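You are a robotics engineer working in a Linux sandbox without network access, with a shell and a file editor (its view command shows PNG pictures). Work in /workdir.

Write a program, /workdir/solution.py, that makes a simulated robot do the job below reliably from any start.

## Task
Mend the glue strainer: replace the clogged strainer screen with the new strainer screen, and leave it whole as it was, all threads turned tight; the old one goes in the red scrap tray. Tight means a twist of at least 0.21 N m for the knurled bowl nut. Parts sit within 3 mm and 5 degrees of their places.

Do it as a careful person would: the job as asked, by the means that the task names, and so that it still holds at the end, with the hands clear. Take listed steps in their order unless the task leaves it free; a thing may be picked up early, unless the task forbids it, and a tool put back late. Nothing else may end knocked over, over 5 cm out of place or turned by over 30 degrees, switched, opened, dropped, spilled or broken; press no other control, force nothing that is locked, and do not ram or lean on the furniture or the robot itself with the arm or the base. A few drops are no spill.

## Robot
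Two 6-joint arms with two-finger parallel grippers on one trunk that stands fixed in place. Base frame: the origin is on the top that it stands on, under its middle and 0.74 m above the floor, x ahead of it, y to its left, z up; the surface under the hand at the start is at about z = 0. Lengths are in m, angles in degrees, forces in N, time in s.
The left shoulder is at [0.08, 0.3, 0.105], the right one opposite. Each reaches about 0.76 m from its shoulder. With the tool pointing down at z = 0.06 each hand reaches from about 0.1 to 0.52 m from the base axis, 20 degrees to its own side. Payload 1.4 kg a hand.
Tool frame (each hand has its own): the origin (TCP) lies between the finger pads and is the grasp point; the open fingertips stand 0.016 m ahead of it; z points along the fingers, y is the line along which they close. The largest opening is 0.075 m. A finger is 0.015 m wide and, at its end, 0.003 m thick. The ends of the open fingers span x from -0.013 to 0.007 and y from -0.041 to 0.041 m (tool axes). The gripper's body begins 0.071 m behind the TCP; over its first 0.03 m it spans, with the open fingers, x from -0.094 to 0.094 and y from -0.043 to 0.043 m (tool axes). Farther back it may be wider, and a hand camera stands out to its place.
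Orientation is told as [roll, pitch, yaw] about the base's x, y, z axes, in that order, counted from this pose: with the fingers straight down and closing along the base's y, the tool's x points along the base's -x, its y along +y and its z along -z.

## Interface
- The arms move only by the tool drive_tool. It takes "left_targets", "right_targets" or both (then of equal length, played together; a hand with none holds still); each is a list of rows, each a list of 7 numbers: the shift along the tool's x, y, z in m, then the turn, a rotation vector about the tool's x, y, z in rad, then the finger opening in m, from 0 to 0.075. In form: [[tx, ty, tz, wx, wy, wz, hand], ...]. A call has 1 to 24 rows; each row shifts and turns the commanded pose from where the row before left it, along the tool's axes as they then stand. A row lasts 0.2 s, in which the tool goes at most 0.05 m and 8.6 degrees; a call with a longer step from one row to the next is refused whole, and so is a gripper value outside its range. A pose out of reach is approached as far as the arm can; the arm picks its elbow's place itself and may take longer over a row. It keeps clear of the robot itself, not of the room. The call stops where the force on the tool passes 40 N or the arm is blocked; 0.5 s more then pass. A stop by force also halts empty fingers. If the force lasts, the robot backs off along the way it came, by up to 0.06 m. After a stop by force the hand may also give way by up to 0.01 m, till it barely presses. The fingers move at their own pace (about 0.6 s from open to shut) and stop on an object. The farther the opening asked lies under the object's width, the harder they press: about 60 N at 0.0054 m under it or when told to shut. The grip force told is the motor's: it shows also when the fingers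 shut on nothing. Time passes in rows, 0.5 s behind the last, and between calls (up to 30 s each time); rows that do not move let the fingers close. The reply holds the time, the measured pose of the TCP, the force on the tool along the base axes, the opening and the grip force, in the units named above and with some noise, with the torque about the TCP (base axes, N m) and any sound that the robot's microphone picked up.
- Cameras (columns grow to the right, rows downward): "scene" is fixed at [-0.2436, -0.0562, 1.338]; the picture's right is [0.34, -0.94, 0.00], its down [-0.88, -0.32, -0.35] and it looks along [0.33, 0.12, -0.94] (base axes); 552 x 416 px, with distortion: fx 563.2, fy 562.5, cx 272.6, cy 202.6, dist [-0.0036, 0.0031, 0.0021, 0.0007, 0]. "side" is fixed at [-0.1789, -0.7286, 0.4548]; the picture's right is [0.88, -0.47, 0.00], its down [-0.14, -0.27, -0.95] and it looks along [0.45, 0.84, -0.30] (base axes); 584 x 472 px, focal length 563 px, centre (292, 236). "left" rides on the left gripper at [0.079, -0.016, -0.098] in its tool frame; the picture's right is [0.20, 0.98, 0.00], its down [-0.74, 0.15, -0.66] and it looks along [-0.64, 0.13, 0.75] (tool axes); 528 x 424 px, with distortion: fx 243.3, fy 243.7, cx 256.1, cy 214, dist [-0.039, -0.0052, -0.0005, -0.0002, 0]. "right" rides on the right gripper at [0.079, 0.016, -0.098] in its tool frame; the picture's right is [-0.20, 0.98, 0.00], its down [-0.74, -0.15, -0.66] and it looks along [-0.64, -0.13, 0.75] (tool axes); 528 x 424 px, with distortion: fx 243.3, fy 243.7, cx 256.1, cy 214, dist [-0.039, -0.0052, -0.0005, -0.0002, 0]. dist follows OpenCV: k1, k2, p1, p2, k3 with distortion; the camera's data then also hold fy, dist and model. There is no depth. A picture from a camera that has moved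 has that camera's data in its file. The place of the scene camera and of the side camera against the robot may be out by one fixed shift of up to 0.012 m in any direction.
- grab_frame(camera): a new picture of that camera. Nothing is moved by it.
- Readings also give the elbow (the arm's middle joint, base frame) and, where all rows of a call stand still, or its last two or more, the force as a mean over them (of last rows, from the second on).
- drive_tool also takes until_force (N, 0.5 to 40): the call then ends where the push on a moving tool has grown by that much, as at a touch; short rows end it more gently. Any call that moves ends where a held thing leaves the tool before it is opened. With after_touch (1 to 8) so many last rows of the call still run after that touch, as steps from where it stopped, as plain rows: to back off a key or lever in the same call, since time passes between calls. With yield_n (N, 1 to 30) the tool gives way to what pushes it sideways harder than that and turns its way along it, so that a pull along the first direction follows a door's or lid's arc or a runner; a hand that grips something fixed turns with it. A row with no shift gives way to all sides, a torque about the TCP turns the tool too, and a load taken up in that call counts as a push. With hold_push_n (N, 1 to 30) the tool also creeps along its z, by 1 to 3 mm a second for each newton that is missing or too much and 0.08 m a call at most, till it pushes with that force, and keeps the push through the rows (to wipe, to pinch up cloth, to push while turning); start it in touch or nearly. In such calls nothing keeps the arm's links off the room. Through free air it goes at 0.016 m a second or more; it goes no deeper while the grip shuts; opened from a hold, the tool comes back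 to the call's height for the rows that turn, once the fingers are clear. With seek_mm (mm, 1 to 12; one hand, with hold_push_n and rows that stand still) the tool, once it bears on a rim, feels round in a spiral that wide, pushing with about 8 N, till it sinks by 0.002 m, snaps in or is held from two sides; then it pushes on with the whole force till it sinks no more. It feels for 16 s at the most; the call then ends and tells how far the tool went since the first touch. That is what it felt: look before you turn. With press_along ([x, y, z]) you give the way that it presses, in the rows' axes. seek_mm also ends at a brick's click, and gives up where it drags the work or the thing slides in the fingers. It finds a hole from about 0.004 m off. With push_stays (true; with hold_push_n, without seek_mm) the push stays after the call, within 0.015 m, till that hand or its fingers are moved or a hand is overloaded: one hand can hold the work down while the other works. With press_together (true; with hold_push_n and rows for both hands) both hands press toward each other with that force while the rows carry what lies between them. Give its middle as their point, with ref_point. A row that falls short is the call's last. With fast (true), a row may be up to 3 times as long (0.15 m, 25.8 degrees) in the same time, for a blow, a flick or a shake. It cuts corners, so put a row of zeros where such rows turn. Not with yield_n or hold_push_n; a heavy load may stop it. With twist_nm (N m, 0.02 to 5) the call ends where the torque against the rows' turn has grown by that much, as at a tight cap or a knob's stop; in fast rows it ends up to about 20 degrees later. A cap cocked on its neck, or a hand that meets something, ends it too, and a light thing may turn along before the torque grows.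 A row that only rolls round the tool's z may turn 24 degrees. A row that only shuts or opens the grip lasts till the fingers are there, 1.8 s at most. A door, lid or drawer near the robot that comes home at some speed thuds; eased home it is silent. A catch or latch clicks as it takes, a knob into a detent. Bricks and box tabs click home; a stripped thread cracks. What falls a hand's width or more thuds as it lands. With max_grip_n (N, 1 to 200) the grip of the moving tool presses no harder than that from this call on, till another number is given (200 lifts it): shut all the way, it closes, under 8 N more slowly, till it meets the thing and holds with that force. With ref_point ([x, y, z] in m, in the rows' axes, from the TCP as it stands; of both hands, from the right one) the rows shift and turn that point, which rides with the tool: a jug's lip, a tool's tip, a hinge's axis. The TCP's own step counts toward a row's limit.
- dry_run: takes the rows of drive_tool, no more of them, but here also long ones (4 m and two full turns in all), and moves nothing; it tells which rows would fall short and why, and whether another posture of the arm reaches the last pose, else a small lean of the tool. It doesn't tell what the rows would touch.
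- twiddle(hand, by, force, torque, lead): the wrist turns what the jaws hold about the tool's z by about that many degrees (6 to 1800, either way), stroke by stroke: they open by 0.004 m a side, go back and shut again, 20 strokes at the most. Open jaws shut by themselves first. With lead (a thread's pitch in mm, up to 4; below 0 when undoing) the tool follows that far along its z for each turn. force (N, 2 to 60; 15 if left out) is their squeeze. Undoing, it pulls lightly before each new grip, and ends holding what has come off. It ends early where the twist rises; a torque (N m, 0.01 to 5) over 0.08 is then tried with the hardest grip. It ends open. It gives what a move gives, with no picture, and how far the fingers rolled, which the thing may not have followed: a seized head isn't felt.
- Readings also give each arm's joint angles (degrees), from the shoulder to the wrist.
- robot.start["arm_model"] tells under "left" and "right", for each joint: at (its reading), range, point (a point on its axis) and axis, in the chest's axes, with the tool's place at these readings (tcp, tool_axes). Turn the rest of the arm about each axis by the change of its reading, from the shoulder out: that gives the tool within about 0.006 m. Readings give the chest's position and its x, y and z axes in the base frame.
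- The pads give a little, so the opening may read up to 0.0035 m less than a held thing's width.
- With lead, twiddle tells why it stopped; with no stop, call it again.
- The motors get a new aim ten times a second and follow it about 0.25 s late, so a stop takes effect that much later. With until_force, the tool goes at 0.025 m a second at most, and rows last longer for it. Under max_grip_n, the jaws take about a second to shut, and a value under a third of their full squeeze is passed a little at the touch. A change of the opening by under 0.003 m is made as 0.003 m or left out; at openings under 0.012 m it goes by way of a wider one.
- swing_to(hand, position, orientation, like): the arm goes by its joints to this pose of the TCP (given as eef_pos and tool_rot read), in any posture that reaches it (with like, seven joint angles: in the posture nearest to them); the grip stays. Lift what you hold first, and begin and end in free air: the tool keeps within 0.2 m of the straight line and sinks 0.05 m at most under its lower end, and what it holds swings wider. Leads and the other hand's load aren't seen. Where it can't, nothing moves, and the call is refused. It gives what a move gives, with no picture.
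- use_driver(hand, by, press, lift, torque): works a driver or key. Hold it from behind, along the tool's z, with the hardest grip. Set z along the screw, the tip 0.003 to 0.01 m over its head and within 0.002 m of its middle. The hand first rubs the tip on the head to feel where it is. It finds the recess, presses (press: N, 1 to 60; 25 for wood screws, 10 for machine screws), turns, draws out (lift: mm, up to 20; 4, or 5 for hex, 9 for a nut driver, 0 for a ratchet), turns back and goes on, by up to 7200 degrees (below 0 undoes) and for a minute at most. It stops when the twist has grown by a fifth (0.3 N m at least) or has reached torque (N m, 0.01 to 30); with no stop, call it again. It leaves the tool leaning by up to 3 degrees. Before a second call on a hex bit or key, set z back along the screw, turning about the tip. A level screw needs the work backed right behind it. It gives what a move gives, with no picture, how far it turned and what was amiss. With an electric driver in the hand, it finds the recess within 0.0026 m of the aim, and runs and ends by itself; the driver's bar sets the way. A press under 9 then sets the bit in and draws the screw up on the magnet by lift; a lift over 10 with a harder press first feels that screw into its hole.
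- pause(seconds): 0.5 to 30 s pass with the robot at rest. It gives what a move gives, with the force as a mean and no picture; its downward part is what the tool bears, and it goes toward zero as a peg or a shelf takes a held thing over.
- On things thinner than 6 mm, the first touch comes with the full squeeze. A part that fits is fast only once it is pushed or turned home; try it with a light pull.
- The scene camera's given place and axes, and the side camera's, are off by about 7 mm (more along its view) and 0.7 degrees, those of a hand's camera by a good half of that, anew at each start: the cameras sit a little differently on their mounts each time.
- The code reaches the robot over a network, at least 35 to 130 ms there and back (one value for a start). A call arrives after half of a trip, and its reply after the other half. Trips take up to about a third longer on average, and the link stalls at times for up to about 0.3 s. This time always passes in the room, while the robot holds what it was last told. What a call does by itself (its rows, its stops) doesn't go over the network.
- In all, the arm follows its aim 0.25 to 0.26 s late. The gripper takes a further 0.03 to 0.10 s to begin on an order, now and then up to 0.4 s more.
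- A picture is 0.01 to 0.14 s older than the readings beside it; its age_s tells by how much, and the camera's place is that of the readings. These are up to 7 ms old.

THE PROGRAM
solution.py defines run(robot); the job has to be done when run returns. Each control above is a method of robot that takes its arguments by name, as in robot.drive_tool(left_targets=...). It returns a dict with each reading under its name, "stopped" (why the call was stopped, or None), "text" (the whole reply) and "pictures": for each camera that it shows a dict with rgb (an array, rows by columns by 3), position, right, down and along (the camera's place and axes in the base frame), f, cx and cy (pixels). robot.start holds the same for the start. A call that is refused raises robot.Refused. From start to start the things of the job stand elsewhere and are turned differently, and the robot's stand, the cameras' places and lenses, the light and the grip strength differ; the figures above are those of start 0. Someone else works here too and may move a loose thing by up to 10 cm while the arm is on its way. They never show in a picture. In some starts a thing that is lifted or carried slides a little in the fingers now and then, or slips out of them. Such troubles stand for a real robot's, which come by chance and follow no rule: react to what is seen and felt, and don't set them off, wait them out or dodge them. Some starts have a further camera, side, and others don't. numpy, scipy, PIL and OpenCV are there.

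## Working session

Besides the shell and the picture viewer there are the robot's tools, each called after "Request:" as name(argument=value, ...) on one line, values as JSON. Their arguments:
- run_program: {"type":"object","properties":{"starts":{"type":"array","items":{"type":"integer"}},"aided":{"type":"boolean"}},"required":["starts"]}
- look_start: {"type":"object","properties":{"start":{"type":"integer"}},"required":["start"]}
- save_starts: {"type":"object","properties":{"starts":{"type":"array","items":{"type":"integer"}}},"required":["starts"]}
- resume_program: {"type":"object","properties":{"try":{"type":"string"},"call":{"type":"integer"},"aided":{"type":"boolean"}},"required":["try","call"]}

Start 0 reads:
t: 0.0
left_eef_pos: [0.3979, 0.296, 0.1123]
left_tool_rot: [-0.4, 1.0, -0.1]
left_force: [-0.9, -0.2, 0.3]
left_torque: [-0.01, 0.0, -0.02]
left_opening: 0.075
left_gripper_force: 0.1
left_joint angles: [0.4, 25.6, 0.0, 76.2, 79.2, 89.6, 0.4]
left_elbow: [0.1942, 0.2989, 0.3432]
right_eef_pos: [0.3984, -0.2961, 0.119]
right_tool_rot: [0.4, 1.8, 0.1]
right_force: [-0.2, 0.8, 0.5]
right_torque: [-0.03, 0.0, 0.01]
right_opening: 0.075
right_gripper_force: 0.0
right_joint angles: [0.4, 26.6, 0.0, 73.3, 81.9, 89.6, 0.3]
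right_elbow: [0.198, -0.299, 0.3408]
chest position: [-0.0001, -0.0, 0.105]
chest axes: [[1.0, 0.0, 0.0], [0.0, 1.0, 0.0], [0.0, 0.0, 1.0]]
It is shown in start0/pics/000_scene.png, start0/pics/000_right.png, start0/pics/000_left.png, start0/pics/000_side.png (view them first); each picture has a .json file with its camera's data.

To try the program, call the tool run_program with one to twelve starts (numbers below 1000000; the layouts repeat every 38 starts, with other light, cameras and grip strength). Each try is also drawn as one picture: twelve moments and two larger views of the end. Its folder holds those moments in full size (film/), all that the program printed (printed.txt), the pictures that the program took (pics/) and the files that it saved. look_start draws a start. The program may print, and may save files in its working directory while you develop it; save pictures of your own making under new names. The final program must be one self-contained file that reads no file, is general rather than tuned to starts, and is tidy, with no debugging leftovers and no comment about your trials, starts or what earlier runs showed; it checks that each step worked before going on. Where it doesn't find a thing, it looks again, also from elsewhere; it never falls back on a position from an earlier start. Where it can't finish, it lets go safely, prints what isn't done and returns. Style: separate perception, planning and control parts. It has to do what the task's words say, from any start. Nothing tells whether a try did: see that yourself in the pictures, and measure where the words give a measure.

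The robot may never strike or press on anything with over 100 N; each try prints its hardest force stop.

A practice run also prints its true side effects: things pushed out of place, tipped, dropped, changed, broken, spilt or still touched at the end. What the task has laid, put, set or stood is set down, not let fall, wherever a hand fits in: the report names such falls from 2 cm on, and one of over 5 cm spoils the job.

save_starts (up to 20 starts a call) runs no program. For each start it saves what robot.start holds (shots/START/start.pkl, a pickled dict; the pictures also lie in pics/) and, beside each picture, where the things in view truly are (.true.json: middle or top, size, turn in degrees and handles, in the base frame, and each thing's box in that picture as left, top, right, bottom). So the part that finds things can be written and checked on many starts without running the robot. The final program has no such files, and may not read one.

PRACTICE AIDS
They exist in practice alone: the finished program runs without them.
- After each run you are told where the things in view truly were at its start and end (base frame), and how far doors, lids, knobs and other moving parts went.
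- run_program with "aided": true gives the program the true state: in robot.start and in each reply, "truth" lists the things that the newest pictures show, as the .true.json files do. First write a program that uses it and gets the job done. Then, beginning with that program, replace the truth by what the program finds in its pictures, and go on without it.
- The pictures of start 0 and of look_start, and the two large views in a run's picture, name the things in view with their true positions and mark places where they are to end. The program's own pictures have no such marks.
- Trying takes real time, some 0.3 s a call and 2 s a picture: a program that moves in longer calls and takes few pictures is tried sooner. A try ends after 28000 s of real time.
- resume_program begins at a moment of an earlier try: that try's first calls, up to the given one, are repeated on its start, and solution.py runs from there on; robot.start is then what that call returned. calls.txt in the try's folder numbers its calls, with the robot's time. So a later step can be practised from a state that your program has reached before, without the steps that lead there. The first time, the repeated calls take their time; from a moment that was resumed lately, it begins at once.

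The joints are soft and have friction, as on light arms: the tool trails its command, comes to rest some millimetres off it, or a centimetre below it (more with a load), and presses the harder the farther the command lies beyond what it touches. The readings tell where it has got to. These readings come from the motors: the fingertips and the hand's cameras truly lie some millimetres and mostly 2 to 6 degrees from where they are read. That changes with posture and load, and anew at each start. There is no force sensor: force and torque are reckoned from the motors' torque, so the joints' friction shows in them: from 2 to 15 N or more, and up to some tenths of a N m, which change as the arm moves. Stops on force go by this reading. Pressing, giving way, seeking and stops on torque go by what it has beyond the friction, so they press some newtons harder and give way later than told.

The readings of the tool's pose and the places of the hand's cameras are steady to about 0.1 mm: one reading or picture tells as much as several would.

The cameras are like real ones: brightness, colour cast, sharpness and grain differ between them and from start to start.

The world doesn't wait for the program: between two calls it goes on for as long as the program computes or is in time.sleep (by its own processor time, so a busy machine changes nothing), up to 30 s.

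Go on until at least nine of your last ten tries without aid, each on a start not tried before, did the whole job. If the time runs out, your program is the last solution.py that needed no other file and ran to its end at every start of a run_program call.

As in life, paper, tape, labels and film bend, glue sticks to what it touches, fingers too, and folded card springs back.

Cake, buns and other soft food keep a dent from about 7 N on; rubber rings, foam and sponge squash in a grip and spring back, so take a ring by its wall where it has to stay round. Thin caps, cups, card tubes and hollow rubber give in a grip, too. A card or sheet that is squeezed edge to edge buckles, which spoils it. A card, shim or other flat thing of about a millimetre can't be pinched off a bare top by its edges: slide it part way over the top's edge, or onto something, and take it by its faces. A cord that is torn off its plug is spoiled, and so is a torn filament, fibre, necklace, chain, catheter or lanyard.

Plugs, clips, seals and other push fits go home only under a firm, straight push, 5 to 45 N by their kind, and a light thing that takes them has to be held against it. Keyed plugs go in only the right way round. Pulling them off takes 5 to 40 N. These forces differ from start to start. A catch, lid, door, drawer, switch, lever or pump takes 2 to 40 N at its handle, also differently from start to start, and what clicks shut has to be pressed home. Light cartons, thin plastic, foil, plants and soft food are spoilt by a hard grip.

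```bash
cd /workdir; ls -laR . | head -60; cat start0/pics/*.json; nproc; free -g; python3 -V; python3 -c "import cv2, scipy, numpy; print(cv2.__version__, scipy.__version__, numpy.__version__)"; pip list 2>/dev/null
```

```text
.:
total 16
drwxr-xr-x  4 agent agent 4096 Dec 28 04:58 .
drwxr-xr-x 22 root  root  4096 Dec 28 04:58 ..
drwxr-xr-x  2 agent agent 4096 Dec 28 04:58 pics
drwxr-xr-x  3 agent agent 4096 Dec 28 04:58 start0

./pics:
total 8
drwxr-xr-x 2 agent agent 4096 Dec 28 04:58 .
drwxr-xr-x 4 agent agent 4096 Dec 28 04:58 ..

./start0:
total 12
drwxr-xr-x 3 agent agent 4096 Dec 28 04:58 .
drwxr-xr-x 4 agent agent 4096 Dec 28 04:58 ..
drwxr-xr-x 2 agent agent 4096 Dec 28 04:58 pics

./start0/pics:
total 1376
drwxr-xr-x 2 agent agent   4096 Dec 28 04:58 .
drwxr-xr-x 3 agent agent   4096 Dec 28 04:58 ..
-rw-r--r-- 1 agent agent    278 Jan  1  1970 000_left.json
-rw-r--r-- 1 agent agent 279490 Jan  1  1970 000_left.png
-rw-r--r-- 1 agent agent    278 Jan  1  1970 000_right.json
-rw-r--r-- 1 agent agent 326397 Jan  1  1970 000_right.png
-rw-r--r-- 1 agent agent    277 Jan  1  1970 000_scene.json
-rw-r--r-- 1 agent agent 333921 Jan  1  1970 000_scene.png
-rw-r--r-- 1 agent agent    200 Jan  1  1970 000_side.json
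-rw-r--r-- 1 agent agent 437455 Jan  1  1970 000_side.png
{"position": [0.3209, 0.2805, 0.212], "right": [-0.2021, 0.9794, -0.0031], "down": [0.7496, 0.1567, 0.6431], "along": [0.6303, 0.1277, -0.7658], "f": 243.3, "cx": 256.1, "cy": 214.0, "fy": 243.7, "dist": [-0.039, -0.0052, -0.0005, -0.0002, 0], "model": "radial", "age_s": 0.035}{"position": [0.3234, -0.2802, 0.2194], "right": [0.2016, 0.9795, 0.0004], "down": [0.7592, -0.1565, 0.6317], "along": [0.6188, -0.127, -0.7752], "f": 243.3, "cx": 256.1, "cy": 214.0, "fy": 243.7, "dist": [-0.039, -0.0052, -0.0005, -0.0002, 0], "model": "radial", "age_s": 0.03}{"position": [-0.2436, -0.0562, 1.338], "right": [0.3437, -0.9391, 0.0], "down": [-0.8804, -0.3223, -0.3479], "along": [0.3267, 0.1196, -0.9375], "f": 563.2, "cx": 272.6, "cy": 202.6, "fy": 562.5, "dist": [-0.0036, 0.0031, 0.0021, 0.0007, 0], "model": "radial", "age_s": 0.044}{"position": [-0.1789, -0.7286, 0.4548], "right": [0.8836, -0.4682, 0.0], "down": [-0.1415, -0.2671, -0.9532], "along": [0.4463, 0.8423, -0.3023], "f": 563.3, "cx": 292.0, "cy": 236.0, "age_s": 0.037}2
               total        used        free      shared  buff/cache   available
Mem:               3           0           3           0           0           3
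Swap:              0           0           0
Python 3.13.15
4.12.0 1.16.1 2.3.5
```

View /workdir/start0/pics/000_scene.png

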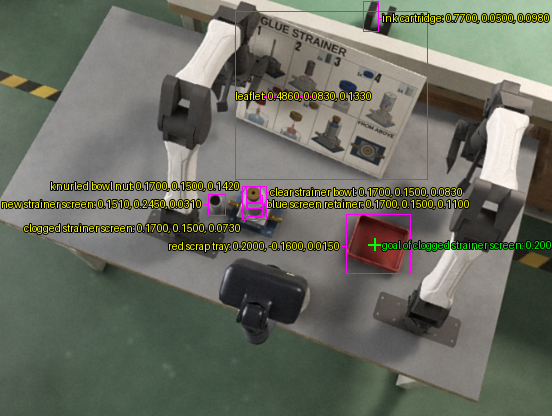

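View /workdir/start0/pics/000_right.png

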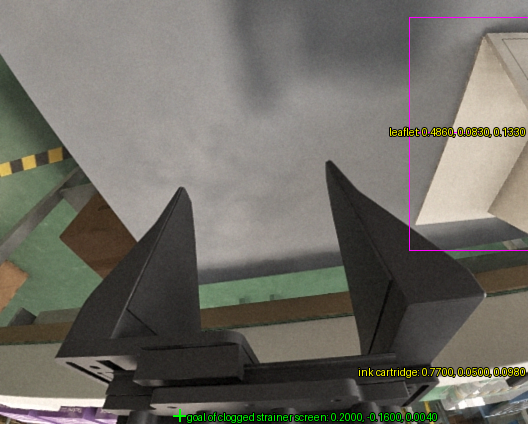

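View /workdir/start0/pics/000_left.png

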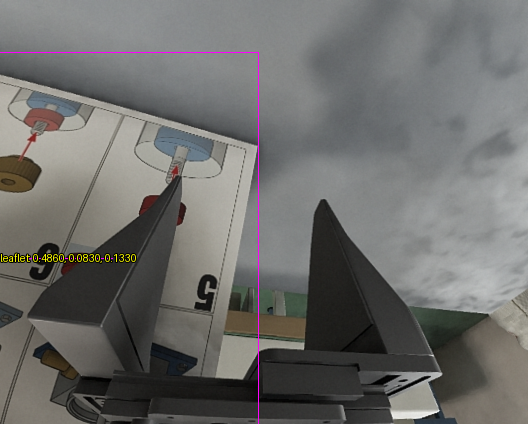

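View /workdir/start0/pics/000_side.png

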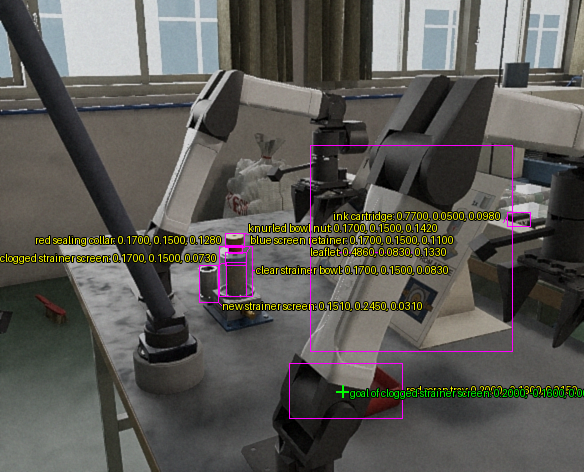

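Request:
save_starts(starts=[0,1,2,3,4,5,6,7,8,9,10,11,12,13,14,15,16,17,18,19])

```text
shots/0: start.pkl, pics/000_scene.true.json, pics/000_right.true.json, pics/000_left.true.json, pics/000_side.true.json
shots/1: start.pkl, pics/000_scene.true.json, pics/000_right.true.json, pics/000_left.true.json, pics/000_side.true.json
shots/2: start.pkl, pics/000_scene.true.json, pics/000_right.true.json, pics/000_left.true.json, pics/000_side.true.json
shots/3: start.pkl, pics/000_scene.true.json, pics/000_right.true.json, pics/000_left.true.json, pics/000_side.true.json
shots/4: start.pkl, pics/000_scene.true.json, pics/000_right.true.json, pics/000_left.true.json, pics/000_side.true.json
shots/5: start.pkl, pics/000_scene.true.json, pics/000_right.true.json, pics/000_left.true.json, pics/000_side.true.json
shots/6: start.pkl, pics/000_scene.true.json, pics/000_right.true.json, pics/000_left.true.json, pics/000_side.true.json
shots/7: start.pkl, pics/000_scene.true.json, pics/000_right.true.json, pics/000_left.true.json, pics/000_side.true.json
start 8: the simulator could not run this start; take another
shots/9: start.pkl, pics/000_scene.true.json, pics/000_right.true.json, pics/000_left.true.json, pics/000_side.true.json
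shots/10: start.pkl, pics/000_scene.true.json, pics/000_right.true.json, pics/000_left.true.json, pics/000_side.true.json
shots/11: start.pkl, pics/000_scene.true.json, pics/000_right.true.json, pics/000_left.true.json, pics/000_side.true.json
shots/12: start.pkl, pics/000_scene.true.json, pics/000_right.true.json, pics/000_left.true.json, pics/000_side.true.json
shots/13: start.pkl, pics/000_scene.true.json, pics/000_right.true.json, pics/000_left.true.json, pics/000_side.true.json
shots/14: start.pkl, pics/000_scene.true.json, pics/000_right.true.json, pics/000_left.true.json, pics/000_side.true.json
shots/15: start.pkl, pics/000_scene.true.json, pics/000_right.true.json, pics/000_left.true.json, pics/000_side.true.json
shots/16: start.pkl, pics/000_scene.true.json, pics/000_right.true.json, pics/000_left.true.json, pics/000_side.true.json
shots/17: start.pkl, pics/000_scene.true.json, pics/000_right.true.json, pics/000_left.true.json, pics/000_side.true.json
shots/18: start.pkl, pics/000_scene.true.json, pics/000_right.true.json, pics/000_left.true.json, pics/000_side.true.json
shots/19: start.pkl, pics/000_scene.true.json, pics/000_right.true.json, pics/000_left.true.json, pics/000_side.true.json
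```

Request:
save_starts(starts=[20,21,22,23,24,25,26,27,28,29,30,31,32,33,34,35,36,37])

```text
shots/20: start.pkl, pics/000_scene.true.json, pics/000_right.true.json, pics/000_left.true.json, pics/000_side.true.json
shots/21: start.pkl, pics/000_scene.true.json, pics/000_right.true.json, pics/000_left.true.json, pics/000_side.true.json
shots/22: start.pkl, pics/000_scene.true.json, pics/000_right.true.json, pics/000_left.true.json, pics/000_side.true.json
shots/23: start.pkl, pics/000_scene.true.json, pics/000_right.true.json, pics/000_left.true.json, pics/000_side.true.json
shots/24: start.pkl, pics/000_scene.true.json, pics/000_right.true.json, pics/000_left.true.json, pics/000_side.true.json
shots/25: start.pkl, pics/000_scene.true.json, pics/000_right.true.json, pics/000_left.true.json, pics/000_side.true.json
shots/26: start.pkl, pics/000_scene.true.json, pics/000_right.true.json, pics/000_left.true.json, pics/000_side.true.json
shots/27: start.pkl, pics/000_scene.true.json, pics/000_right.true.json, pics/000_left.true.json, pics/000_side.true.json
shots/28: start.pkl, pics/000_scene.true.json, pics/000_right.true.json, pics/000_left.true.json, pics/000_side.true.json
shots/29: start.pkl, pics/000_scene.true.json, pics/000_right.true.json, pics/000_left.true.json, pics/000_side.true.json
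shots/30: start.pkl, pics/000_scene.true.json, pics/000_right.true.json, pics/000_left.true.json, pics/000_side.true.json
shots/31: start.pkl, pics/000_scene.true.json, pics/000_right.true.json, pics/000_left.true.json, pics/000_side.true.json
shots/32: start.pkl, pics/000_scene.true.json, pics/000_right.true.json, pics/000_left.true.json, pics/000_side.true.json
shots/33: start.pkl, pics/000_scene.true.json, pics/000_right.true.json, pics/000_left.true.json, pics/000_side.true.json
shots/34: start.pkl, pics/000_scene.true.json, pics/000_right.true.json, pics/000_left.true.json, pics/000_side.true.json
shots/35: start.pkl, pics/000_scene.true.json, pics/000_right.true.json, pics/000_left.true.json, pics/000_side.true.json
shots/36: start.pkl, pics/000_scene.true.json, pics/000_right.true.json, pics/000_left.true.json, pics/000_side.true.json
shots/37: start.pkl, pics/000_scene.true.json, pics/000_right.true.json, pics/000_left.true.json, pics/000_side.true.json
```

```bash
cd /workdir; ls shots/0/pics; cat shots/0/pics/000_scene.true.json; echo; cat shots/0/pics/000_side.true.json; echo; python3 -c "
import pickle
d=pickle.load(open('shots/0/start.pkl','rb'))
for k,v in d.items():
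    if k=='pictures':
        for c,p in v.items(): print(c,{a:(b if a!='rgb' else b.shape) for a,b in p.items()})
    else: print(k,v)
"
```

```text
000_left.json
000_left.png
000_left.true.json
000_right.json
000_right.png
000_right.true.json
000_scene.json
000_scene.png
000_scene.true.json
000_side.json
000_side.png
000_side.true.json
{"time_s": 0.0, "things": [{"name": "new strainer screen", "centre": [0.151, 0.245, 0.031], "size": [0.034, 0.034, 0.062], "yaw": -19.0, "tilt": 0, "foot_top_z": [0.0, 0.062], "box": [208, 194, 225, 215]}, {"name": "blue screen retainer", "centre": [0.17, 0.15, 0.11], "size": [0.036, 0.036, 0.011], "yaw": -90.0, "tilt": 0, "foot_top_z": [0.104, 0.115], "box": [246, 195, 262, 208]}, {"name": "clear strainer bowl", "centre": [0.17, 0.15, 0.083], "size": [0.054, 0.054, 0.082], "yaw": -90.0, "tilt": 0, "foot_top_z": [0.042, 0.124], "box": [242, 186, 266, 219]}, {"name": "red sealing collar", "centre": [0.17, 0.15, 0.128], "size": [0.024, 0.024, 0.009], "yaw": -90.0, "tilt": 0, "foot_top_z": [0.124, 0.133]}, {"name": "knurled bowl nut", "centre": [0.17, 0.15, 0.142], "size": [0.031, 0.031, 0.018], "yaw": -90.0, "tilt": 0, "foot_top_z": [0.133, 0.151], "box": [246, 186, 260, 202]}, {"name": "clogged strainer screen", "centre": [0.17, 0.15, 0.073], "size": [0.034, 0.034, 0.062], "yaw": -90.0, "tilt": 0, "foot_top_z": [0.042, 0.104], "box": [247, 203, 262, 216]}, {"name": "red scrap tray inside", "top": [0.2, -0.16, 0.004], "size": [0.116, 0.096], "yaw": -90.0}, {"name": "leaflet", "centre": [0.486, 0.083, 0.133], "size": [0.42, 0.193, 0.265], "yaw": -95.0, "tilt": 0, "foot_top_z": [0.0, 0.265], "box": [235, 11, 427, 179]}, {"name": "red scrap tray", "centre": [0.2, -0.16, 0.015], "size": [0.13, 0.11, 0.03], "yaw": -90.0, "tilt": 0, "foot_top_z":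 [0.0, 0.03], "box": [346, 214, 410, 273]}, {"name": "ink cartridge", "centre": [0.77, 0.05, 0.098], "size": [0.02, 0.048, 0.075], "yaw": -90.0, "tilt": 0, "foot_top_z": [0.06, 0.135], "box": [363, 1, 378, 31]}]}
{"time_s": 0.0, "things": [{"name": "new strainer screen", "centre": [0.151, 0.245, 0.031], "size": [0.034, 0.034, 0.062], "yaw": -19.0, "tilt": 0, "foot_top_z": [0.0, 0.062], "box": [199, 265, 218, 302]}, {"name": "blue screen retainer", "centre": [0.17, 0.15, 0.11], "size": [0.036, 0.036, 0.011], "yaw": -90.0, "tilt": 0, "foot_top_z": [0.104, 0.115], "box": [225, 252, 246, 265]}, {"name": "clear strainer bowl", "centre": [0.17, 0.15, 0.083], "size": [0.054, 0.054, 0.082], "yaw": -90.0, "tilt": 0, "foot_top_z": [0.042, 0.124], "box": [219, 246, 252, 296]}, {"name": "red sealing collar", "centre": [0.17, 0.15, 0.128], "size": [0.024, 0.024, 0.009], "yaw": -90.0, "tilt": 0, "foot_top_z": [0.124, 0.133], "box": [228, 245, 242, 253]}, {"name": "knurled bowl nut", "centre": [0.17, 0.15, 0.142], "size": [0.031, 0.031, 0.018], "yaw": -90.0, "tilt": 0, "foot_top_z": [0.133, 0.151], "box": [225, 233, 244, 247]}, {"name": "clogged strainer screen", "centre": [0.17, 0.15, 0.073], "size": [0.034, 0.034, 0.062], "yaw": -90.0, "tilt": 0, "foot_top_z": [0.042, 0.104], "box": [226, 262, 246, 296]}, {"name": "red scrap tray inside", "top": [0.2, -0.16, 0.004], "size": [0.116, 0.096], "yaw": -90.0}, {"name": "leaflet", "centre": [0.486, 0.083, 0.133], "size": [0.42, 0.193, 0.265], "yaw": -95.0, "tilt": 0, "foot_top_z": [0.0, 0.265], "box": [310, 145, 512, 351]}, {"name": "red scrap tray", "centre": [0.2, -0.16, 0.015], "size": [0.13, 0.11, 0.03], "yaw": -90.0, "tilt": 0, "foot_top_z": [0.0, 0.03], "box": [289, 363, 402, 418]}, {"name": "ink cartridge", "centre": [0.77, 0.05, 0.098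], "size": [0.02, 0.048, 0.075], "yaw": -90.0, "tilt": 0, "foot_top_z": [0.06, 0.135], "box": [507, 212, 530, 226]}]}
stopped None
text t: 0.0
left_eef_pos: [0.3979, 0.296, 0.1123]
left_tool_rot: [-0.4, 1.0, -0.1]
left_force: [-0.9, -0.2, 0.3]
left_torque: [-0.01, 0.0, -0.02]
left_opening: 0.075
left_gripper_force: 0.1
left_joint angles: [0.4, 25.6, 0.0, 76.2, 79.2, 89.6, 0.4]
left_elbow: [0.1942, 0.2989, 0.3432]
right_eef_pos: [0.3984, -0.2961, 0.119]
right_tool_rot: [0.4, 1.8, 0.1]
right_force: [-0.2, 0.8, 0.5]
right_torque: [-0.03, 0.0, 0.01]
right_opening: 0.075
right_gripper_force: 0.0
right_joint angles: [0.4, 26.6, 0.0, 73.3, 81.9, 89.6, 0.3]
right_elbow: [0.198, -0.299, 0.3408]
chest position: [-0.0001, -0.0, 0.105]
chest axes: [[1.0, 0.0, 0.0], [0.0, 1.0, 0.0], [0.0, 0.0, 1.0]]
t 0.0
left_eef_pos [0.3979, 0.296, 0.1123]
left_tool_rot [-0.4, 1.0, -0.1]
left_force [-0.9, -0.2, 0.3]
left_torque [-0.01, 0.0, -0.02]
left_opening 0.075
left_gripper_force 0.1
left_joint angles [0.4, 25.6, 0.0, 76.2, 79.2, 89.6, 0.4]
left_elbow [0.1942, 0.2989, 0.3432]
right_eef_pos [0.3984, -0.2961, 0.119]
right_tool_rot [0.4, 1.8, 0.1]
right_force [-0.2, 0.8, 0.5]
right_torque [-0.03, 0.0, 0.01]
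right_opening 0.075
right_gripper_force 0.0
right_joint angles [0.4, 26.6, 0.0, 73.3, 81.9, 89.6, 0.3]
right_elbow [0.198, -0.299, 0.3408]
chest position [-0.0001, -0.0, 0.105]
chest axes [[1.0, 0.0, 0.0], [0.0, 1.0, 0.0], [0.0, 0.0, 1.0]]
scene {'position': array([-0.2436, -0.0562,  1.338 ]), 'right': array([ 0.3437, -0.9391,  0.    ]), 'down': array([-0.8804, -0.3223, -0.3479]), 'along': array([ 0.3267,  0.1196, -0.9375]), 'f': 563.2, 'cx': 272.6, 'cy': 202.6, 'fy': 562.5, 'dist': array([-0.0036,  0.0031,  0.0021,  0.0007,  0.    ]), 'model': 'radial', 'age_s': 0.044, 'rgb': (416, 552, 3)}
right {'position': array([ 0.3234, -0.2802,  0.2194]), 'right': array([2.016e-01, 9.795e-01, 4.000e-04]), 'down': array([ 0.7592, -0.1565,  0.6317]), 'along': array([ 0.6188, -0.127 , -0.7752]), 'f': 243.3, 'cx': 256.1, 'cy': 214.0, 'fy': 243.7, 'dist': array([-0.039 , -0.0052, -0.0005, -0.0002,  0.    ]), 'model': 'radial', 'age_s': 0.03, 'rgb': (424, 528, 3)}
left {'position': array([0.3209, 0.2805, 0.212 ]), 'right': array([-0.2021,  0.9794, -0.0031]), 'down': array([0.7496, 0.1567, 0.6431]), 'along': array([ 0.6303,  0.1277, -0.7658]), 'f': 243.3, 'cx': 256.1, 'cy': 214.0, 'fy': 243.7, 'dist': array([-0.039 , -0.0052, -0.0005, -0.0002,  0.    ]), 'model': 'radial', 'age_s': 0.035, 'rgb': (424, 528, 3)}
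side {'position': array([-0.1789, -0.7286,  0.4548]), 'right': array([ 0.8836, -0.4682,  0.    ]), 'down': array([-0.1415, -0.2671, -0.9532]), 'along': array([ 0.4463,  0.8423, -0.3023]), 'f': 563.3, 'cx': 292.0, 'cy': 236.0, 'age_s': 0.037, 'rgb': (472, 584, 3)}
arm_model {'left': {'at': [0.43, 25.56, 0.01, 76.25, 79.17, 89.6, 0.37], 'range': [[-148.0, 173.0], [-88.0, 118.0], [0.0, 0.0], [2.0, 175.0], [-88.0, 88.0], [2.0, 178.0], [-118.0, 118.0]], 'point': [[0.06, 0.3, -0.0409], [0.08, 0.2998, 0.0], [0.08, 0.2998, 0.0], [0.1939, 0.299, 0.2382], [0.446, 0.2971, 0.2468], [0.4842, 0.2968, 0.1721], [0.4441, 0.2969, 0.1375]], 'axis': [[0.0, 0.0, -1.0], [0.0074, 1.0, 0.0], [0.0, 0.0, 0.0], [0.0074, 1.0, 0.0], [0.0074, 1.0, 0.0], [0.9998, -0.0074, -0.0171], [0.0171, 0.0069, 0.9998]], 'slides': [False, False, False, False, False, False, False], 'tcp': [0.3979, 0.296, 0.0073], 'tool_axes': [[-0.9999, 0.001, 0.0171], [0.0009, 1.0, -0.0069], [-0.0171, -0.0069, -0.9998]]}, 'right': {'at': [0.42, 26.64, 0.0, 73.27, 81.92, 89.61, 0.33], 'range': [[-148.0, 173.0], [-88.0, 118.0], [0.0, 0.0], [2.0, 175.0], [-88.0, 88.0], [2.0, 178.0], [-118.0, 118.0]], 'point': [[0.06, -0.3, -0.0409], [0.08, -0.2998, 0.0], [0.08, -0.2998, 0.0], [0.1984, -0.299, 0.236], [0.45, -0.2971, 0.253], [0.4871, -0.2969, 0.1777], [0.4465, -0.2969, 0.1437]], 'axis': [[0.0, 0.0, 1.0], [-0.0073, 1.0, 0.0], [0.0, 0.0, 0.0], [-0.0073, 1.0, 0.0], [-0.0073, 1.0, 0.0], [-0.9995, -0.0073, 0.0319], [-0.0319, 0.0067, -0.9995]], 'slides': [False, False, False, False, False, False, False], 'tcp': [0.3984, -0.2961, 0.0142], 'tool_axes': [[-0.9995, -0.0015, 0.0319], [-0.0013, 1.0, 0.0067], [-0.0319, 0.0067, -0.9995]]}}
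```

```bash
cd /workdir; mkdir -p tools view; cat > tools/common.py <<'E'
import pickle, json, os, glob, numpy as np, cv2
def load(s): return pickle.load(open(f'/workdir/shots/{s}/start.pkl','rb'))
def truth(s):
    T={}
    for f in glob.glob(f'/workdir/shots/{s}/pics/*.true.json'):
        for t in json.load(open(f))['things']: T.setdefault(t['name'],t)
    return T
STARTS=sorted(int(x) for x in os.listdir('/workdir/shots') if os.path.exists(f'/workdir/shots/{x}/start.pkl'))
def save(name,rgb): cv2.imwrite('/workdir/view/'+name,np.ascontiguousarray(rgb[:,:,::-1]))
E
python3 - <<'E'
import sys; sys.path.insert(0,'tools')
from common import *
for s in STARTS:
    d=load(s);T=truth(s)
    def g(n):
        t=T.get(n); 
        return None if t is None else (t.get('centre'),t['yaw'])
    print(s,[k for k in ('scene','side','left','right') if k in d or k in d.get('pictures',{})], 'nut',g('knurled bowl nut'),'new',g('new strainer screen'),'tray',g('red scrap tray'),'leaf',g('leaflet'))
    print('    ',{n:(t.get('centre'),t['size']) for n,t in T.items() if n not in ('knurled bowl nut','new strainer screen','red scrap tray','leaflet','red scrap tray inside','blue screen retainer','clear strainer bowl','red sealing collar','clogged strainer screen')})
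print(d.keys())
E
```

```text
0 ['scene', 'side', 'left', 'right'] nut ([0.17, 0.15, 0.142], -90.0) new ([0.151, 0.245, 0.031], -19.0) tray ([0.2, -0.16, 0.015], -90.0) leaf ([0.486, 0.083, 0.133], -95.0)
     {'ink cartridge': ([0.77, 0.05, 0.098], [0.02, 0.048, 0.075])}
1 ['scene', 'side', 'left', 'right'] nut ([0.17, 0.15, 0.142], -90.0) new ([0.226, 0.272, 0.031], -30.0) tray ([0.2, -0.16, 0.015], -90.0) leaf ([0.437, 0.137, 0.133], -84.0)
     {}
2 ['scene', 'side', 'left', 'right'] nut ([0.17, 0.15, 0.142], -90.0) new ([0.007, 0.088, 0.031], -155.0) tray ([0.2, -0.16, 0.015], -90.0) leaf ([0.454, 0.24, 0.133], -86.0)
     {}
3 ['scene', 'side', 'left', 'right'] nut ([0.12, 0.1, 0.142], -90.0) new ([-0.002, -0.11, 0.031], -89.0) tray ([0.126, -0.075, 0.015], -94.0) leaf ([0.469, 0.133, 0.133], -67.0)
     {'ink cartridge': ([0.72, -0.05, 0.098], [0.02, 0.048, 0.075])}
4 ['scene', 'side', 'left', 'right'] nut ([0.17, 0.15, 0.142], -90.0) new ([0.111, -0.007, 0.031], -109.0) tray ([0.2, -0.16, 0.015], -90.0) leaf ([0.448, 0.229, 0.133], -92.0)
     {}
5 ['scene', 'side', 'left', 'right'] nut ([0.17, 0.1, 0.142], -90.0) new ([0.086, 0.079, 0.031], 58.0) tray ([0.167, -0.095, 0.015], 148.0) leaf ([0.442, 0.181, 0.133], -69.0)
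     {'ink cartridge': ([0.77, -0.05, 0.098], [0.02, 0.048, 0.075])}
6 ['scene', 'side', 'left', 'right'] nut ([0.17, -0.05, 0.142], -90.0) new ([0.145, -0.178, 0.031], -113.0) tray ([0.2, -0.36, 0.015], -90.0) leaf ([0.38, 0.024, 0.133], -69.0)
     {'ink cartridge': ([0.77, -0.2, 0.098], [0.02, 0.048, 0.075])}
7 ['scene', 'side', 'left', 'right'] nut ([0.17, 0.15, 0.142], -90.0) new ([0.234, 0.027, 0.031], -125.0) tray ([0.2, -0.16, 0.015], -90.0) leaf ([0.434, 0.258, 0.133], -82.0)
     {}
9 ['scene', 'side', 'left', 'right'] nut ([0.17, 0.15, 0.142], -90.0) new ([0.071, 0.127, 0.031], -94.0) tray ([0.162, -0.049, 0.015], -163.0) leaf ([0.365, 0.278, 0.133], -91.0)
     {}
10 ['scene', 'side', 'left', 'right'] nut ([0.17, 0.15, 0.142], -90.0) new ([0.261, 0.133, 0.031], 5.0) tray ([0.175, -0.033, 0.015], 73.0) leaf ([0.498, 0.162, 0.133], -89.0)
     {'ink cartridge': ([0.77, 0.05, 0.098], [0.02, 0.048, 0.075])}
11 ['scene', 'side', 'left', 'right'] nut ([0.17, 0.15, 0.142], -90.0) new ([0.203, 0.054, 0.031], 163.0) tray ([0.2, -0.16, 0.015], -90.0) leaf ([0.41, 0.151, 0.133], -105.0)
     {}
12 ['scene', 'side', 'left', 'right'] nut ([0.17, 0.05, 0.142], -90.0) new ([0.107, 0.167, 0.031], -104.0) tray ([0.2, -0.091, 0.015], -6.0) leaf ([0.456, -0.008, 0.133], -98.0)
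     {'ink cartridge': ([0.77, -0.1, 0.098], [0.02, 0.048, 0.075])}
13 ['scene', 'side', 'left', 'right'] nut ([0.17, 0.15, 0.142], -90.0) new ([0.235, 0.062, 0.031], -63.0) tray ([0.2, -0.16, 0.015], -90.0) leaf ([0.473, 0.199, 0.133], -99.0)
     {}
14 ['scene', 'side', 'left', 'right'] nut ([0.17, 0.1, 0.142], -90.0) new ([0.196, -0.037, 0.031], -2.0) tray ([0.2, -0.21, 0.015], -90.0) leaf ([0.46, 0.122, 0.133], -78.0)
     {'ink cartridge': ([0.77, -0.05, 0.098], [0.02, 0.048, 0.075])}
15 ['scene', 'side', 'left', 'right'] nut ([0.17, 0.15, 0.142], -90.0) new ([0.072, 0.112, 0.031], -26.0) tray ([0.163, -0.086, 0.015], -121.0) leaf ([0.41, 0.071, 0.133], -79.0)
     {}
16 ['scene', 'side', 'left', 'right'] nut ([0.17, 0.15, 0.142], -90.0) new ([0.097, 0.089, 0.031], 6.0) tray ([0.2, -0.16, 0.015], -90.0) leaf ([0.476, 0.221, 0.133], -87.0)
     {}
17 ['scene', 'side', 'left', 'right'] nut ([0.17, 0.05, 0.142], -90.0) new ([0.079, -0.034, 0.031], -81.0) tray ([0.208, -0.093, 0.015], 144.0) leaf ([0.473, -0.022, 0.133], -85.0)
     {'ink cartridge': ([0.77, -0.1, 0.098], [0.02, 0.048, 0.075])}
18 ['scene', 'side', 'left', 'right'] nut ([0.17, 0.15, 0.142], -90.0) new ([0.199, -0.025, 0.031], -138.0) tray ([0.2, -0.16, 0.015], -90.0) leaf ([0.399, 0.176, 0.133], -77.0)
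     {}
19 ['scene', 'side', 'left', 'right'] nut ([0.17, 0.15, 0.142], -90.0) new ([0.106, 0.062, 0.031], 49.0) tray ([0.2, -0.16, 0.015], -90.0) leaf ([0.431, 0.2, 0.133], -102.0)
     {}
20 ['scene', 'side', 'left', 'right'] nut ([0.17, -0.05, 0.142], -90.0) new ([0.099, -0.122, 0.031], -78.0) tray ([0.2, -0.36, 0.015], -90.0) leaf ([0.359, -0.004, 0.133], -78.0)
     {'ink cartridge': ([0.77, -0.2, 0.098], [0.02, 0.048, 0.075])}
21 ['scene', 'side', 'left', 'right'] nut ([0.17, 0.15, 0.142], -90.0) new ([0.033, 0.094, 0.031], -179.0) tray ([0.2, -0.16, 0.015], -90.0) leaf ([0.398, 0.253, 0.133], -70.0)
     {}
22 ['scene', 'side', 'left', 'right'] nut ([0.12, 0.1, 0.142], -90.0) new ([-0.001, -0.134, 0.031], -94.0) tray ([0.135, -0.086, 0.015], 102.0) leaf ([0.385, 0.034, 0.133], -74.0)
     {'ink cartridge': ([0.72, -0.05, 0.098], [0.02, 0.048, 0.075])}
23 ['scene', 'side', 'left', 'right'] nut ([0.17, 0.1, 0.142], -90.0) new ([0.03, 0.132, 0.031], 6.0) tray ([0.157, -0.107, 0.015], 89.0) leaf ([0.339, 0.239, 0.133], -93.0)
     {'ink cartridge': ([0.77, -0.05, 0.098], [0.02, 0.048, 0.075])}
24 ['scene', 'side', 'left', 'right'] nut ([0.17, 0.1, 0.142], -90.0) new ([0.116, -0.011, 0.031], -160.0) tray ([0.2, -0.21, 0.015], -90.0) leaf ([0.451, 0.068, 0.133], -105.0)
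     {'ink cartridge': ([0.77, -0.05, 0.098], [0.02, 0.048, 0.075])}
25 ['scene', 'side', 'left', 'right'] nut ([0.17, 0.15, 0.142], -90.0) new ([0.235, 0.096, 0.031], 87.0) tray ([0.191, -0.04, 0.015], -104.0) leaf ([0.425, 0.089, 0.133], -78.0)
     {}
26 ['scene', 'side', 'left', 'right'] nut ([0.17, 0.05, 0.142], -90.0) new ([0.151, 0.132, 0.031], -47.0) tray ([0.197, -0.127, 0.015], 57.0) leaf ([0.462, -0.08, 0.133], -78.0)
     {'ink cartridge': ([0.77, -0.1, 0.098], [0.02, 0.048, 0.075])}
27 ['scene', 'side', 'left', 'right'] nut ([0.17, -0.05, 0.142], -90.0) new ([0.004, -0.119, 0.031], -18.0) tray ([0.2, -0.36, 0.015], -90.0) leaf ([0.454, 0.013, 0.133], -82.0)
     {'ink cartridge': ([0.77, -0.15, 0.098], [0.02, 0.048, 0.075])}
28 ['scene', 'side', 'left', 'right'] nut ([0.17, 0.05, 0.142], -90.0) new ([0.188, 0.149, 0.031], 156.0) tray ([0.178, -0.116, 0.015], -44.0) leaf ([0.477, -0.044, 0.133], -85.0)
     {'ink cartridge': ([0.77, -0.05, 0.098], [0.02, 0.048, 0.075])}
29 ['scene', 'side', 'left', 'right'] nut ([0.17, 0.05, 0.142], -90.0) new ([0.06, -0.129, 0.031], 119.0) tray ([0.197, -0.123, 0.015], 54.0) leaf ([0.456, 0.104, 0.133], -90.0)
     {'ink cartridge': ([0.77, -0.1, 0.098], [0.02, 0.048, 0.075])}
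30 ['scene', 'side', 'left', 'right'] nut ([0.17, 0.15, 0.142], -90.0) new ([0.168, 0.033, 0.031], 148.0) tray ([0.2, -0.16, 0.015], -90.0) leaf ([0.453, 0.099, 0.133], -77.0)
     {}
31 ['scene', 'side', 'left', 'right'] nut ([0.17, 0.15, 0.142], -90.0) new ([0.031, -0.112, 0.031], 20.0) tray ([0.171, -0.075, 0.015], -86.0) leaf ([0.368, 0.17, 0.133], -95.0)
     {}
32 ['scene', 'side', 'left', 'right'] nut ([0.17, 0.1, 0.142], -90.0) new ([0.218, 0.177, 0.031], -31.0) tray ([0.2, -0.21, 0.015], -90.0) leaf ([0.446, -0.003, 0.133], -103.0)
     {'ink cartridge': ([0.77, -0.05, 0.098], [0.02, 0.048, 0.075])}
33 ['scene', 'side', 'left', 'right'] nut ([0.17, 0.15, 0.142], -90.0) new ([0.18, 0.018, 0.031], -72.0) tray ([0.2, -0.16, 0.015], -90.0) leaf ([0.42, 0.179, 0.133], -96.0)
     {}
34 ['scene', 'side', 'left', 'right'] nut ([0.17, -0.05, 0.142], -90.0) new ([0.189, 0.047, 0.031], -144.0) tray ([0.2, -0.36, 0.015], -90.0) leaf ([0.463, -0.12, 0.133], -82.0)
     {}
35 ['scene', 'side', 'left', 'right'] nut ([0.12, 0.1, 0.142], -90.0) new ([0.209, 0.092, 0.031], 23.0) tray ([0.135, -0.094, 0.015], 178.0) leaf ([0.408, 0.05, 0.133], -84.0)
     {'ink cartridge': ([0.72, -0.05, 0.098], [0.02, 0.048, 0.075])}
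36 ['scene', 'side', 'left', 'right'] nut ([0.17, 0.15, 0.142], -90.0) new ([0.222, 0.069, 0.031], -132.0) tray ([0.2, -0.16, 0.015], -90.0) leaf ([0.395, 0.159, 0.133], -98.0)
     {}
37 ['scene', 'side', 'left', 'right'] nut ([0.17, 0.15, 0.142], -90.0) new ([0.033, -0.109, 0.031], 6.0) tray ([0.2, -0.16, 0.015], -90.0) leaf ([0.4, 0.067, 0.133], -97.0)
     {}
dict_keys(['stopped', 'text', 't', 'left_eef_pos', 'left_tool_rot', 'left_force', 'left_torque', 'left_opening', 'left_gripper_force', 'left_joint angles', 'left_elbow', 'right_eef_pos', 'right_tool_rot', 'right_force', 'right_torque', 'right_opening', 'right_gripper_force', 'right_joint angles', 'right_elbow', 'chest position', 'chest axes', 'pictures', 'arm_model'])
```

```bash
cd /workdir; python3 - <<'E'
import sys; sys.path.insert(0,'tools')
from common import *
def mont(ims,cols,w,h):
    ims=[cv2.resize(i,(w,h),interpolation=cv2.INTER_AREA) for i in ims]
    while len(ims)%cols: ims.append(np.zeros_like(ims[0]))
    return np.vstack([np.hstack(ims[i:i+cols]) for i in range(0,len(ims),cols)])
def lab(im,s):
    im=im.copy(); cv2.putText(im,str(s),(5,25),0,0.9,(255,255,0),2); return im
for k,ss in enumerate([STARTS[:12],STARTS[12:24],STARTS[24:36]]):
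    save(f'm_scene{k}.png',mont([lab(load(s)['pictures']['scene']['rgb'],s) for s in ss],4,500,380))
save('m_side0.png',mont([lab(load(s)['pictures']['side']['rgb'],s) for s in STARTS[:12]],4,500,400))
d=load(0)
save('leaf.png',cv2.resize(d['pictures']['scene']['rgb'][0:190,220:440],None,fx=5,fy=5,interpolation=cv2.INTER_CUBIC))
for s in STARTS:
    p=load(s)['pictures']
    print(s,[(c,p[c]['rgb'].shape[:2],round(p[c]['f']),np.round(p[c]['position'],2).tolist()) for c in ('scene','side')],p['left']['rgb'].shape,p['left']['f'])
E
```

```text
0 [('scene', (416, 552), 563, [-0.24, -0.06, 1.34]), ('side', (472, 584), 563, [-0.18, -0.73, 0.45])] (424, 528, 3) 243.3
1 [('scene', (416, 552), 548, [-0.31, -0.56, 0.61]), ('side', (472, 584), 636, [0.31, -0.8, 0.38])] (424, 528, 3) 243.3
2 [('scene', (416, 552), 563, [-0.26, 0.42, 1.38]), ('side', (472, 584), 522, [-0.4, -0.68, 0.49])] (424, 528, 3) 243.3
3 [('scene', (416, 552), 399, [-0.01, -0.18, 1.06]), ('side', (472, 584), 648, [-0.17, -1.49, 0.78])] (424, 528, 3) 243.3
4 [('scene', (416, 552), 563, [-0.06, -0.1, 1.07]), ('side', (472, 584), 582, [-0.39, -0.63, 0.42])] (424, 528, 3) 243.3
5 [('scene', (416, 552), 558, [-0.14, -0.16, 1.0]), ('side', (472, 584), 648, [-0.81, 0.63, 0.58])] (424, 528, 3) 243.3
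6 [('scene', (416, 552), 563, [-0.34, 0.38, 0.8]), ('side', (472, 584), 506, [0.43, -0.87, 0.5])] (424, 528, 3) 243.3
7 [('scene', (416, 552), 563, [-0.23, -0.23, 1.34]), ('side', (472, 584), 563, [-0.48, 0.6, 0.39])] (424, 528, 3) 243.3
9 [('scene', (416, 552), 511, [-0.27, -0.57, 0.74]), ('side', (472, 584), 648, [-0.76, -1.26, 0.69])] (424, 528, 3) 243.3
10 [('scene', (416, 552), 536, [-0.05, -0.12, 1.04]), ('side', (472, 584), 583, [-0.28, -0.71, 0.38])] (424, 528, 3) 243.3
11 [('scene', (416, 552), 563, [-0.16, 0.06, 0.99]), ('side', (472, 584), 648, [-0.02, 1.14, 0.53])] (424, 528, 3) 243.3
12 [('scene', (416, 552), 563, [-0.21, 0.34, 1.32]), ('side', (472, 584), 648, [-0.29, 1.01, 0.69])] (424, 528, 3) 243.3
13 [('scene', (416, 552), 479, [0.12, -0.17, 1.07]), ('side', (472, 584), 648, [-0.48, -0.98, 0.46])] (424, 528, 3) 243.3
14 [('scene', (416, 552), 563, [-0.03, 0.02, 1.03]), ('side', (472, 584), 648, [-0.61, -1.27, 0.75])] (424, 528, 3) 243.3
15 [('scene', (416, 552), 563, [-0.1, -0.05, 1.08]), ('side', (472, 584), 644, [-0.59, 0.52, 0.46])] (424, 528, 3) 243.3
16 [('scene', (416, 552), 563, [-0.15, -0.1, 1.05]), ('side', (472, 584), 578, [-0.41, -0.62, 0.48])] (424, 528, 3) 243.3
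17 [('scene', (416, 552), 563, [-0.22, 0.17, 1.37]), ('side', (472, 584), 648, [-0.47, -0.96, 0.66])] (424, 528, 3) 243.3
18 [('scene', (416, 552), 563, [-0.14, 0.16, 1.06]), ('side', (472, 584), 648, [-0.73, 0.86, 0.59])] (424, 528, 3) 243.3
19 [('scene', (416, 552), 563, [-0.46, -0.33, 0.76]), ('side', (472, 584), 648, [0.36, -0.8, 0.37])] (424, 528, 3) 243.3
20 [('scene', (416, 552), 563, [-0.36, -0.12, 1.36]), ('side', (472, 584), 535, [-0.53, 0.49, 0.46])] (424, 528, 3) 243.3
21 [('scene', (416, 552), 551, [-0.15, 0.11, 1.15]), ('side', (472, 584), 648, [-0.7, 1.11, 0.48])] (424, 528, 3) 243.3
22 [('scene', (416, 552), 406, [-0.15, -0.19, 1.05]), ('side', (472, 584), 505, [-0.52, 0.59, 0.46])] (424, 528, 3) 243.3
23 [('scene', (416, 552), 563, [-0.26, -0.4, 0.94]), ('side', (472, 584), 648, [-0.85, -0.77, 0.43])] (424, 528, 3) 243.3
24 [('scene', (416, 552), 558, [-0.11, 0.05, 1.03]), ('side', (472, 584), 604, [-0.26, 0.68, 0.5])] (424, 528, 3) 243.3
25 [('scene', (416, 552), 563, [-0.08, -0.1, 1.03]), ('side', (472, 584), 648, [-0.66, -1.31, 0.51])] (424, 528, 3) 243.3
26 [('scene', (416, 552), 532, [-0.14, 0.15, 0.99]), ('side', (472, 584), 586, [-0.25, -0.67, 0.5])] (424, 528, 3) 243.3
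27 [('scene', (416, 552), 505, [-0.26, -0.19, 1.08]), ('side', (472, 584), 610, [-0.31, -0.83, 0.55])] (424, 528, 3) 243.3
28 [('scene', (416, 552), 556, [-0.12, 0.13, 0.98]), ('side', (472, 584), 602, [-0.29, -0.62, 0.37])] (424, 528, 3) 243.3
29 [('scene', (416, 552), 476, [-0.21, -0.16, 1.01]), ('side', (472, 584), 582, [-0.33, -0.73, 0.36])] (424, 528, 3) 243.3
30 [('scene', (416, 552), 499, [-0.04, -0.12, 1.02]), ('side', (472, 584), 606, [-0.49, 0.45, 0.47])] (424, 528, 3) 243.3
31 [('scene', (416, 552), 400, [0.25, -0.15, 1.09]), ('side', (472, 584), 568, [-0.37, -0.7, 0.45])] (424, 528, 3) 243.3
32 [('scene', (416, 552), 563, [-0.25, -0.12, 1.32]), ('side', (472, 584), 648, [0.4, 0.72, 0.55])] (424, 528, 3) 243.3
33 [('scene', (416, 552), 563, [-0.1, 0.03, 1.02]), ('side', (472, 584), 610, [-0.34, 0.68, 0.35])] (424, 528, 3) 243.3
34 [('scene', (416, 552), 501, [-0.11, -0.0, 1.05]), ('side', (472, 584), 516, [-0.48, 0.46, 0.51])] (424, 528, 3) 243.3
35 [('scene', (416, 552), 552, [-0.08, -0.07, 1.03]), ('side', (472, 584), 648, [-0.51, -0.88, 0.71])] (424, 528, 3) 243.3
36 [('scene', (416, 552), 563, [-0.06, -0.02, 1.03]), ('side', (472, 584), 648, [-0.7, -0.67, 0.67])] (424, 528, 3) 243.3
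37 [('scene', (416, 552), 554, [-0.13, 0.17, 1.05]), ('side', (472, 584), 605, [-0.43, -0.65, 0.47])] (424, 528, 3) 243.3
```

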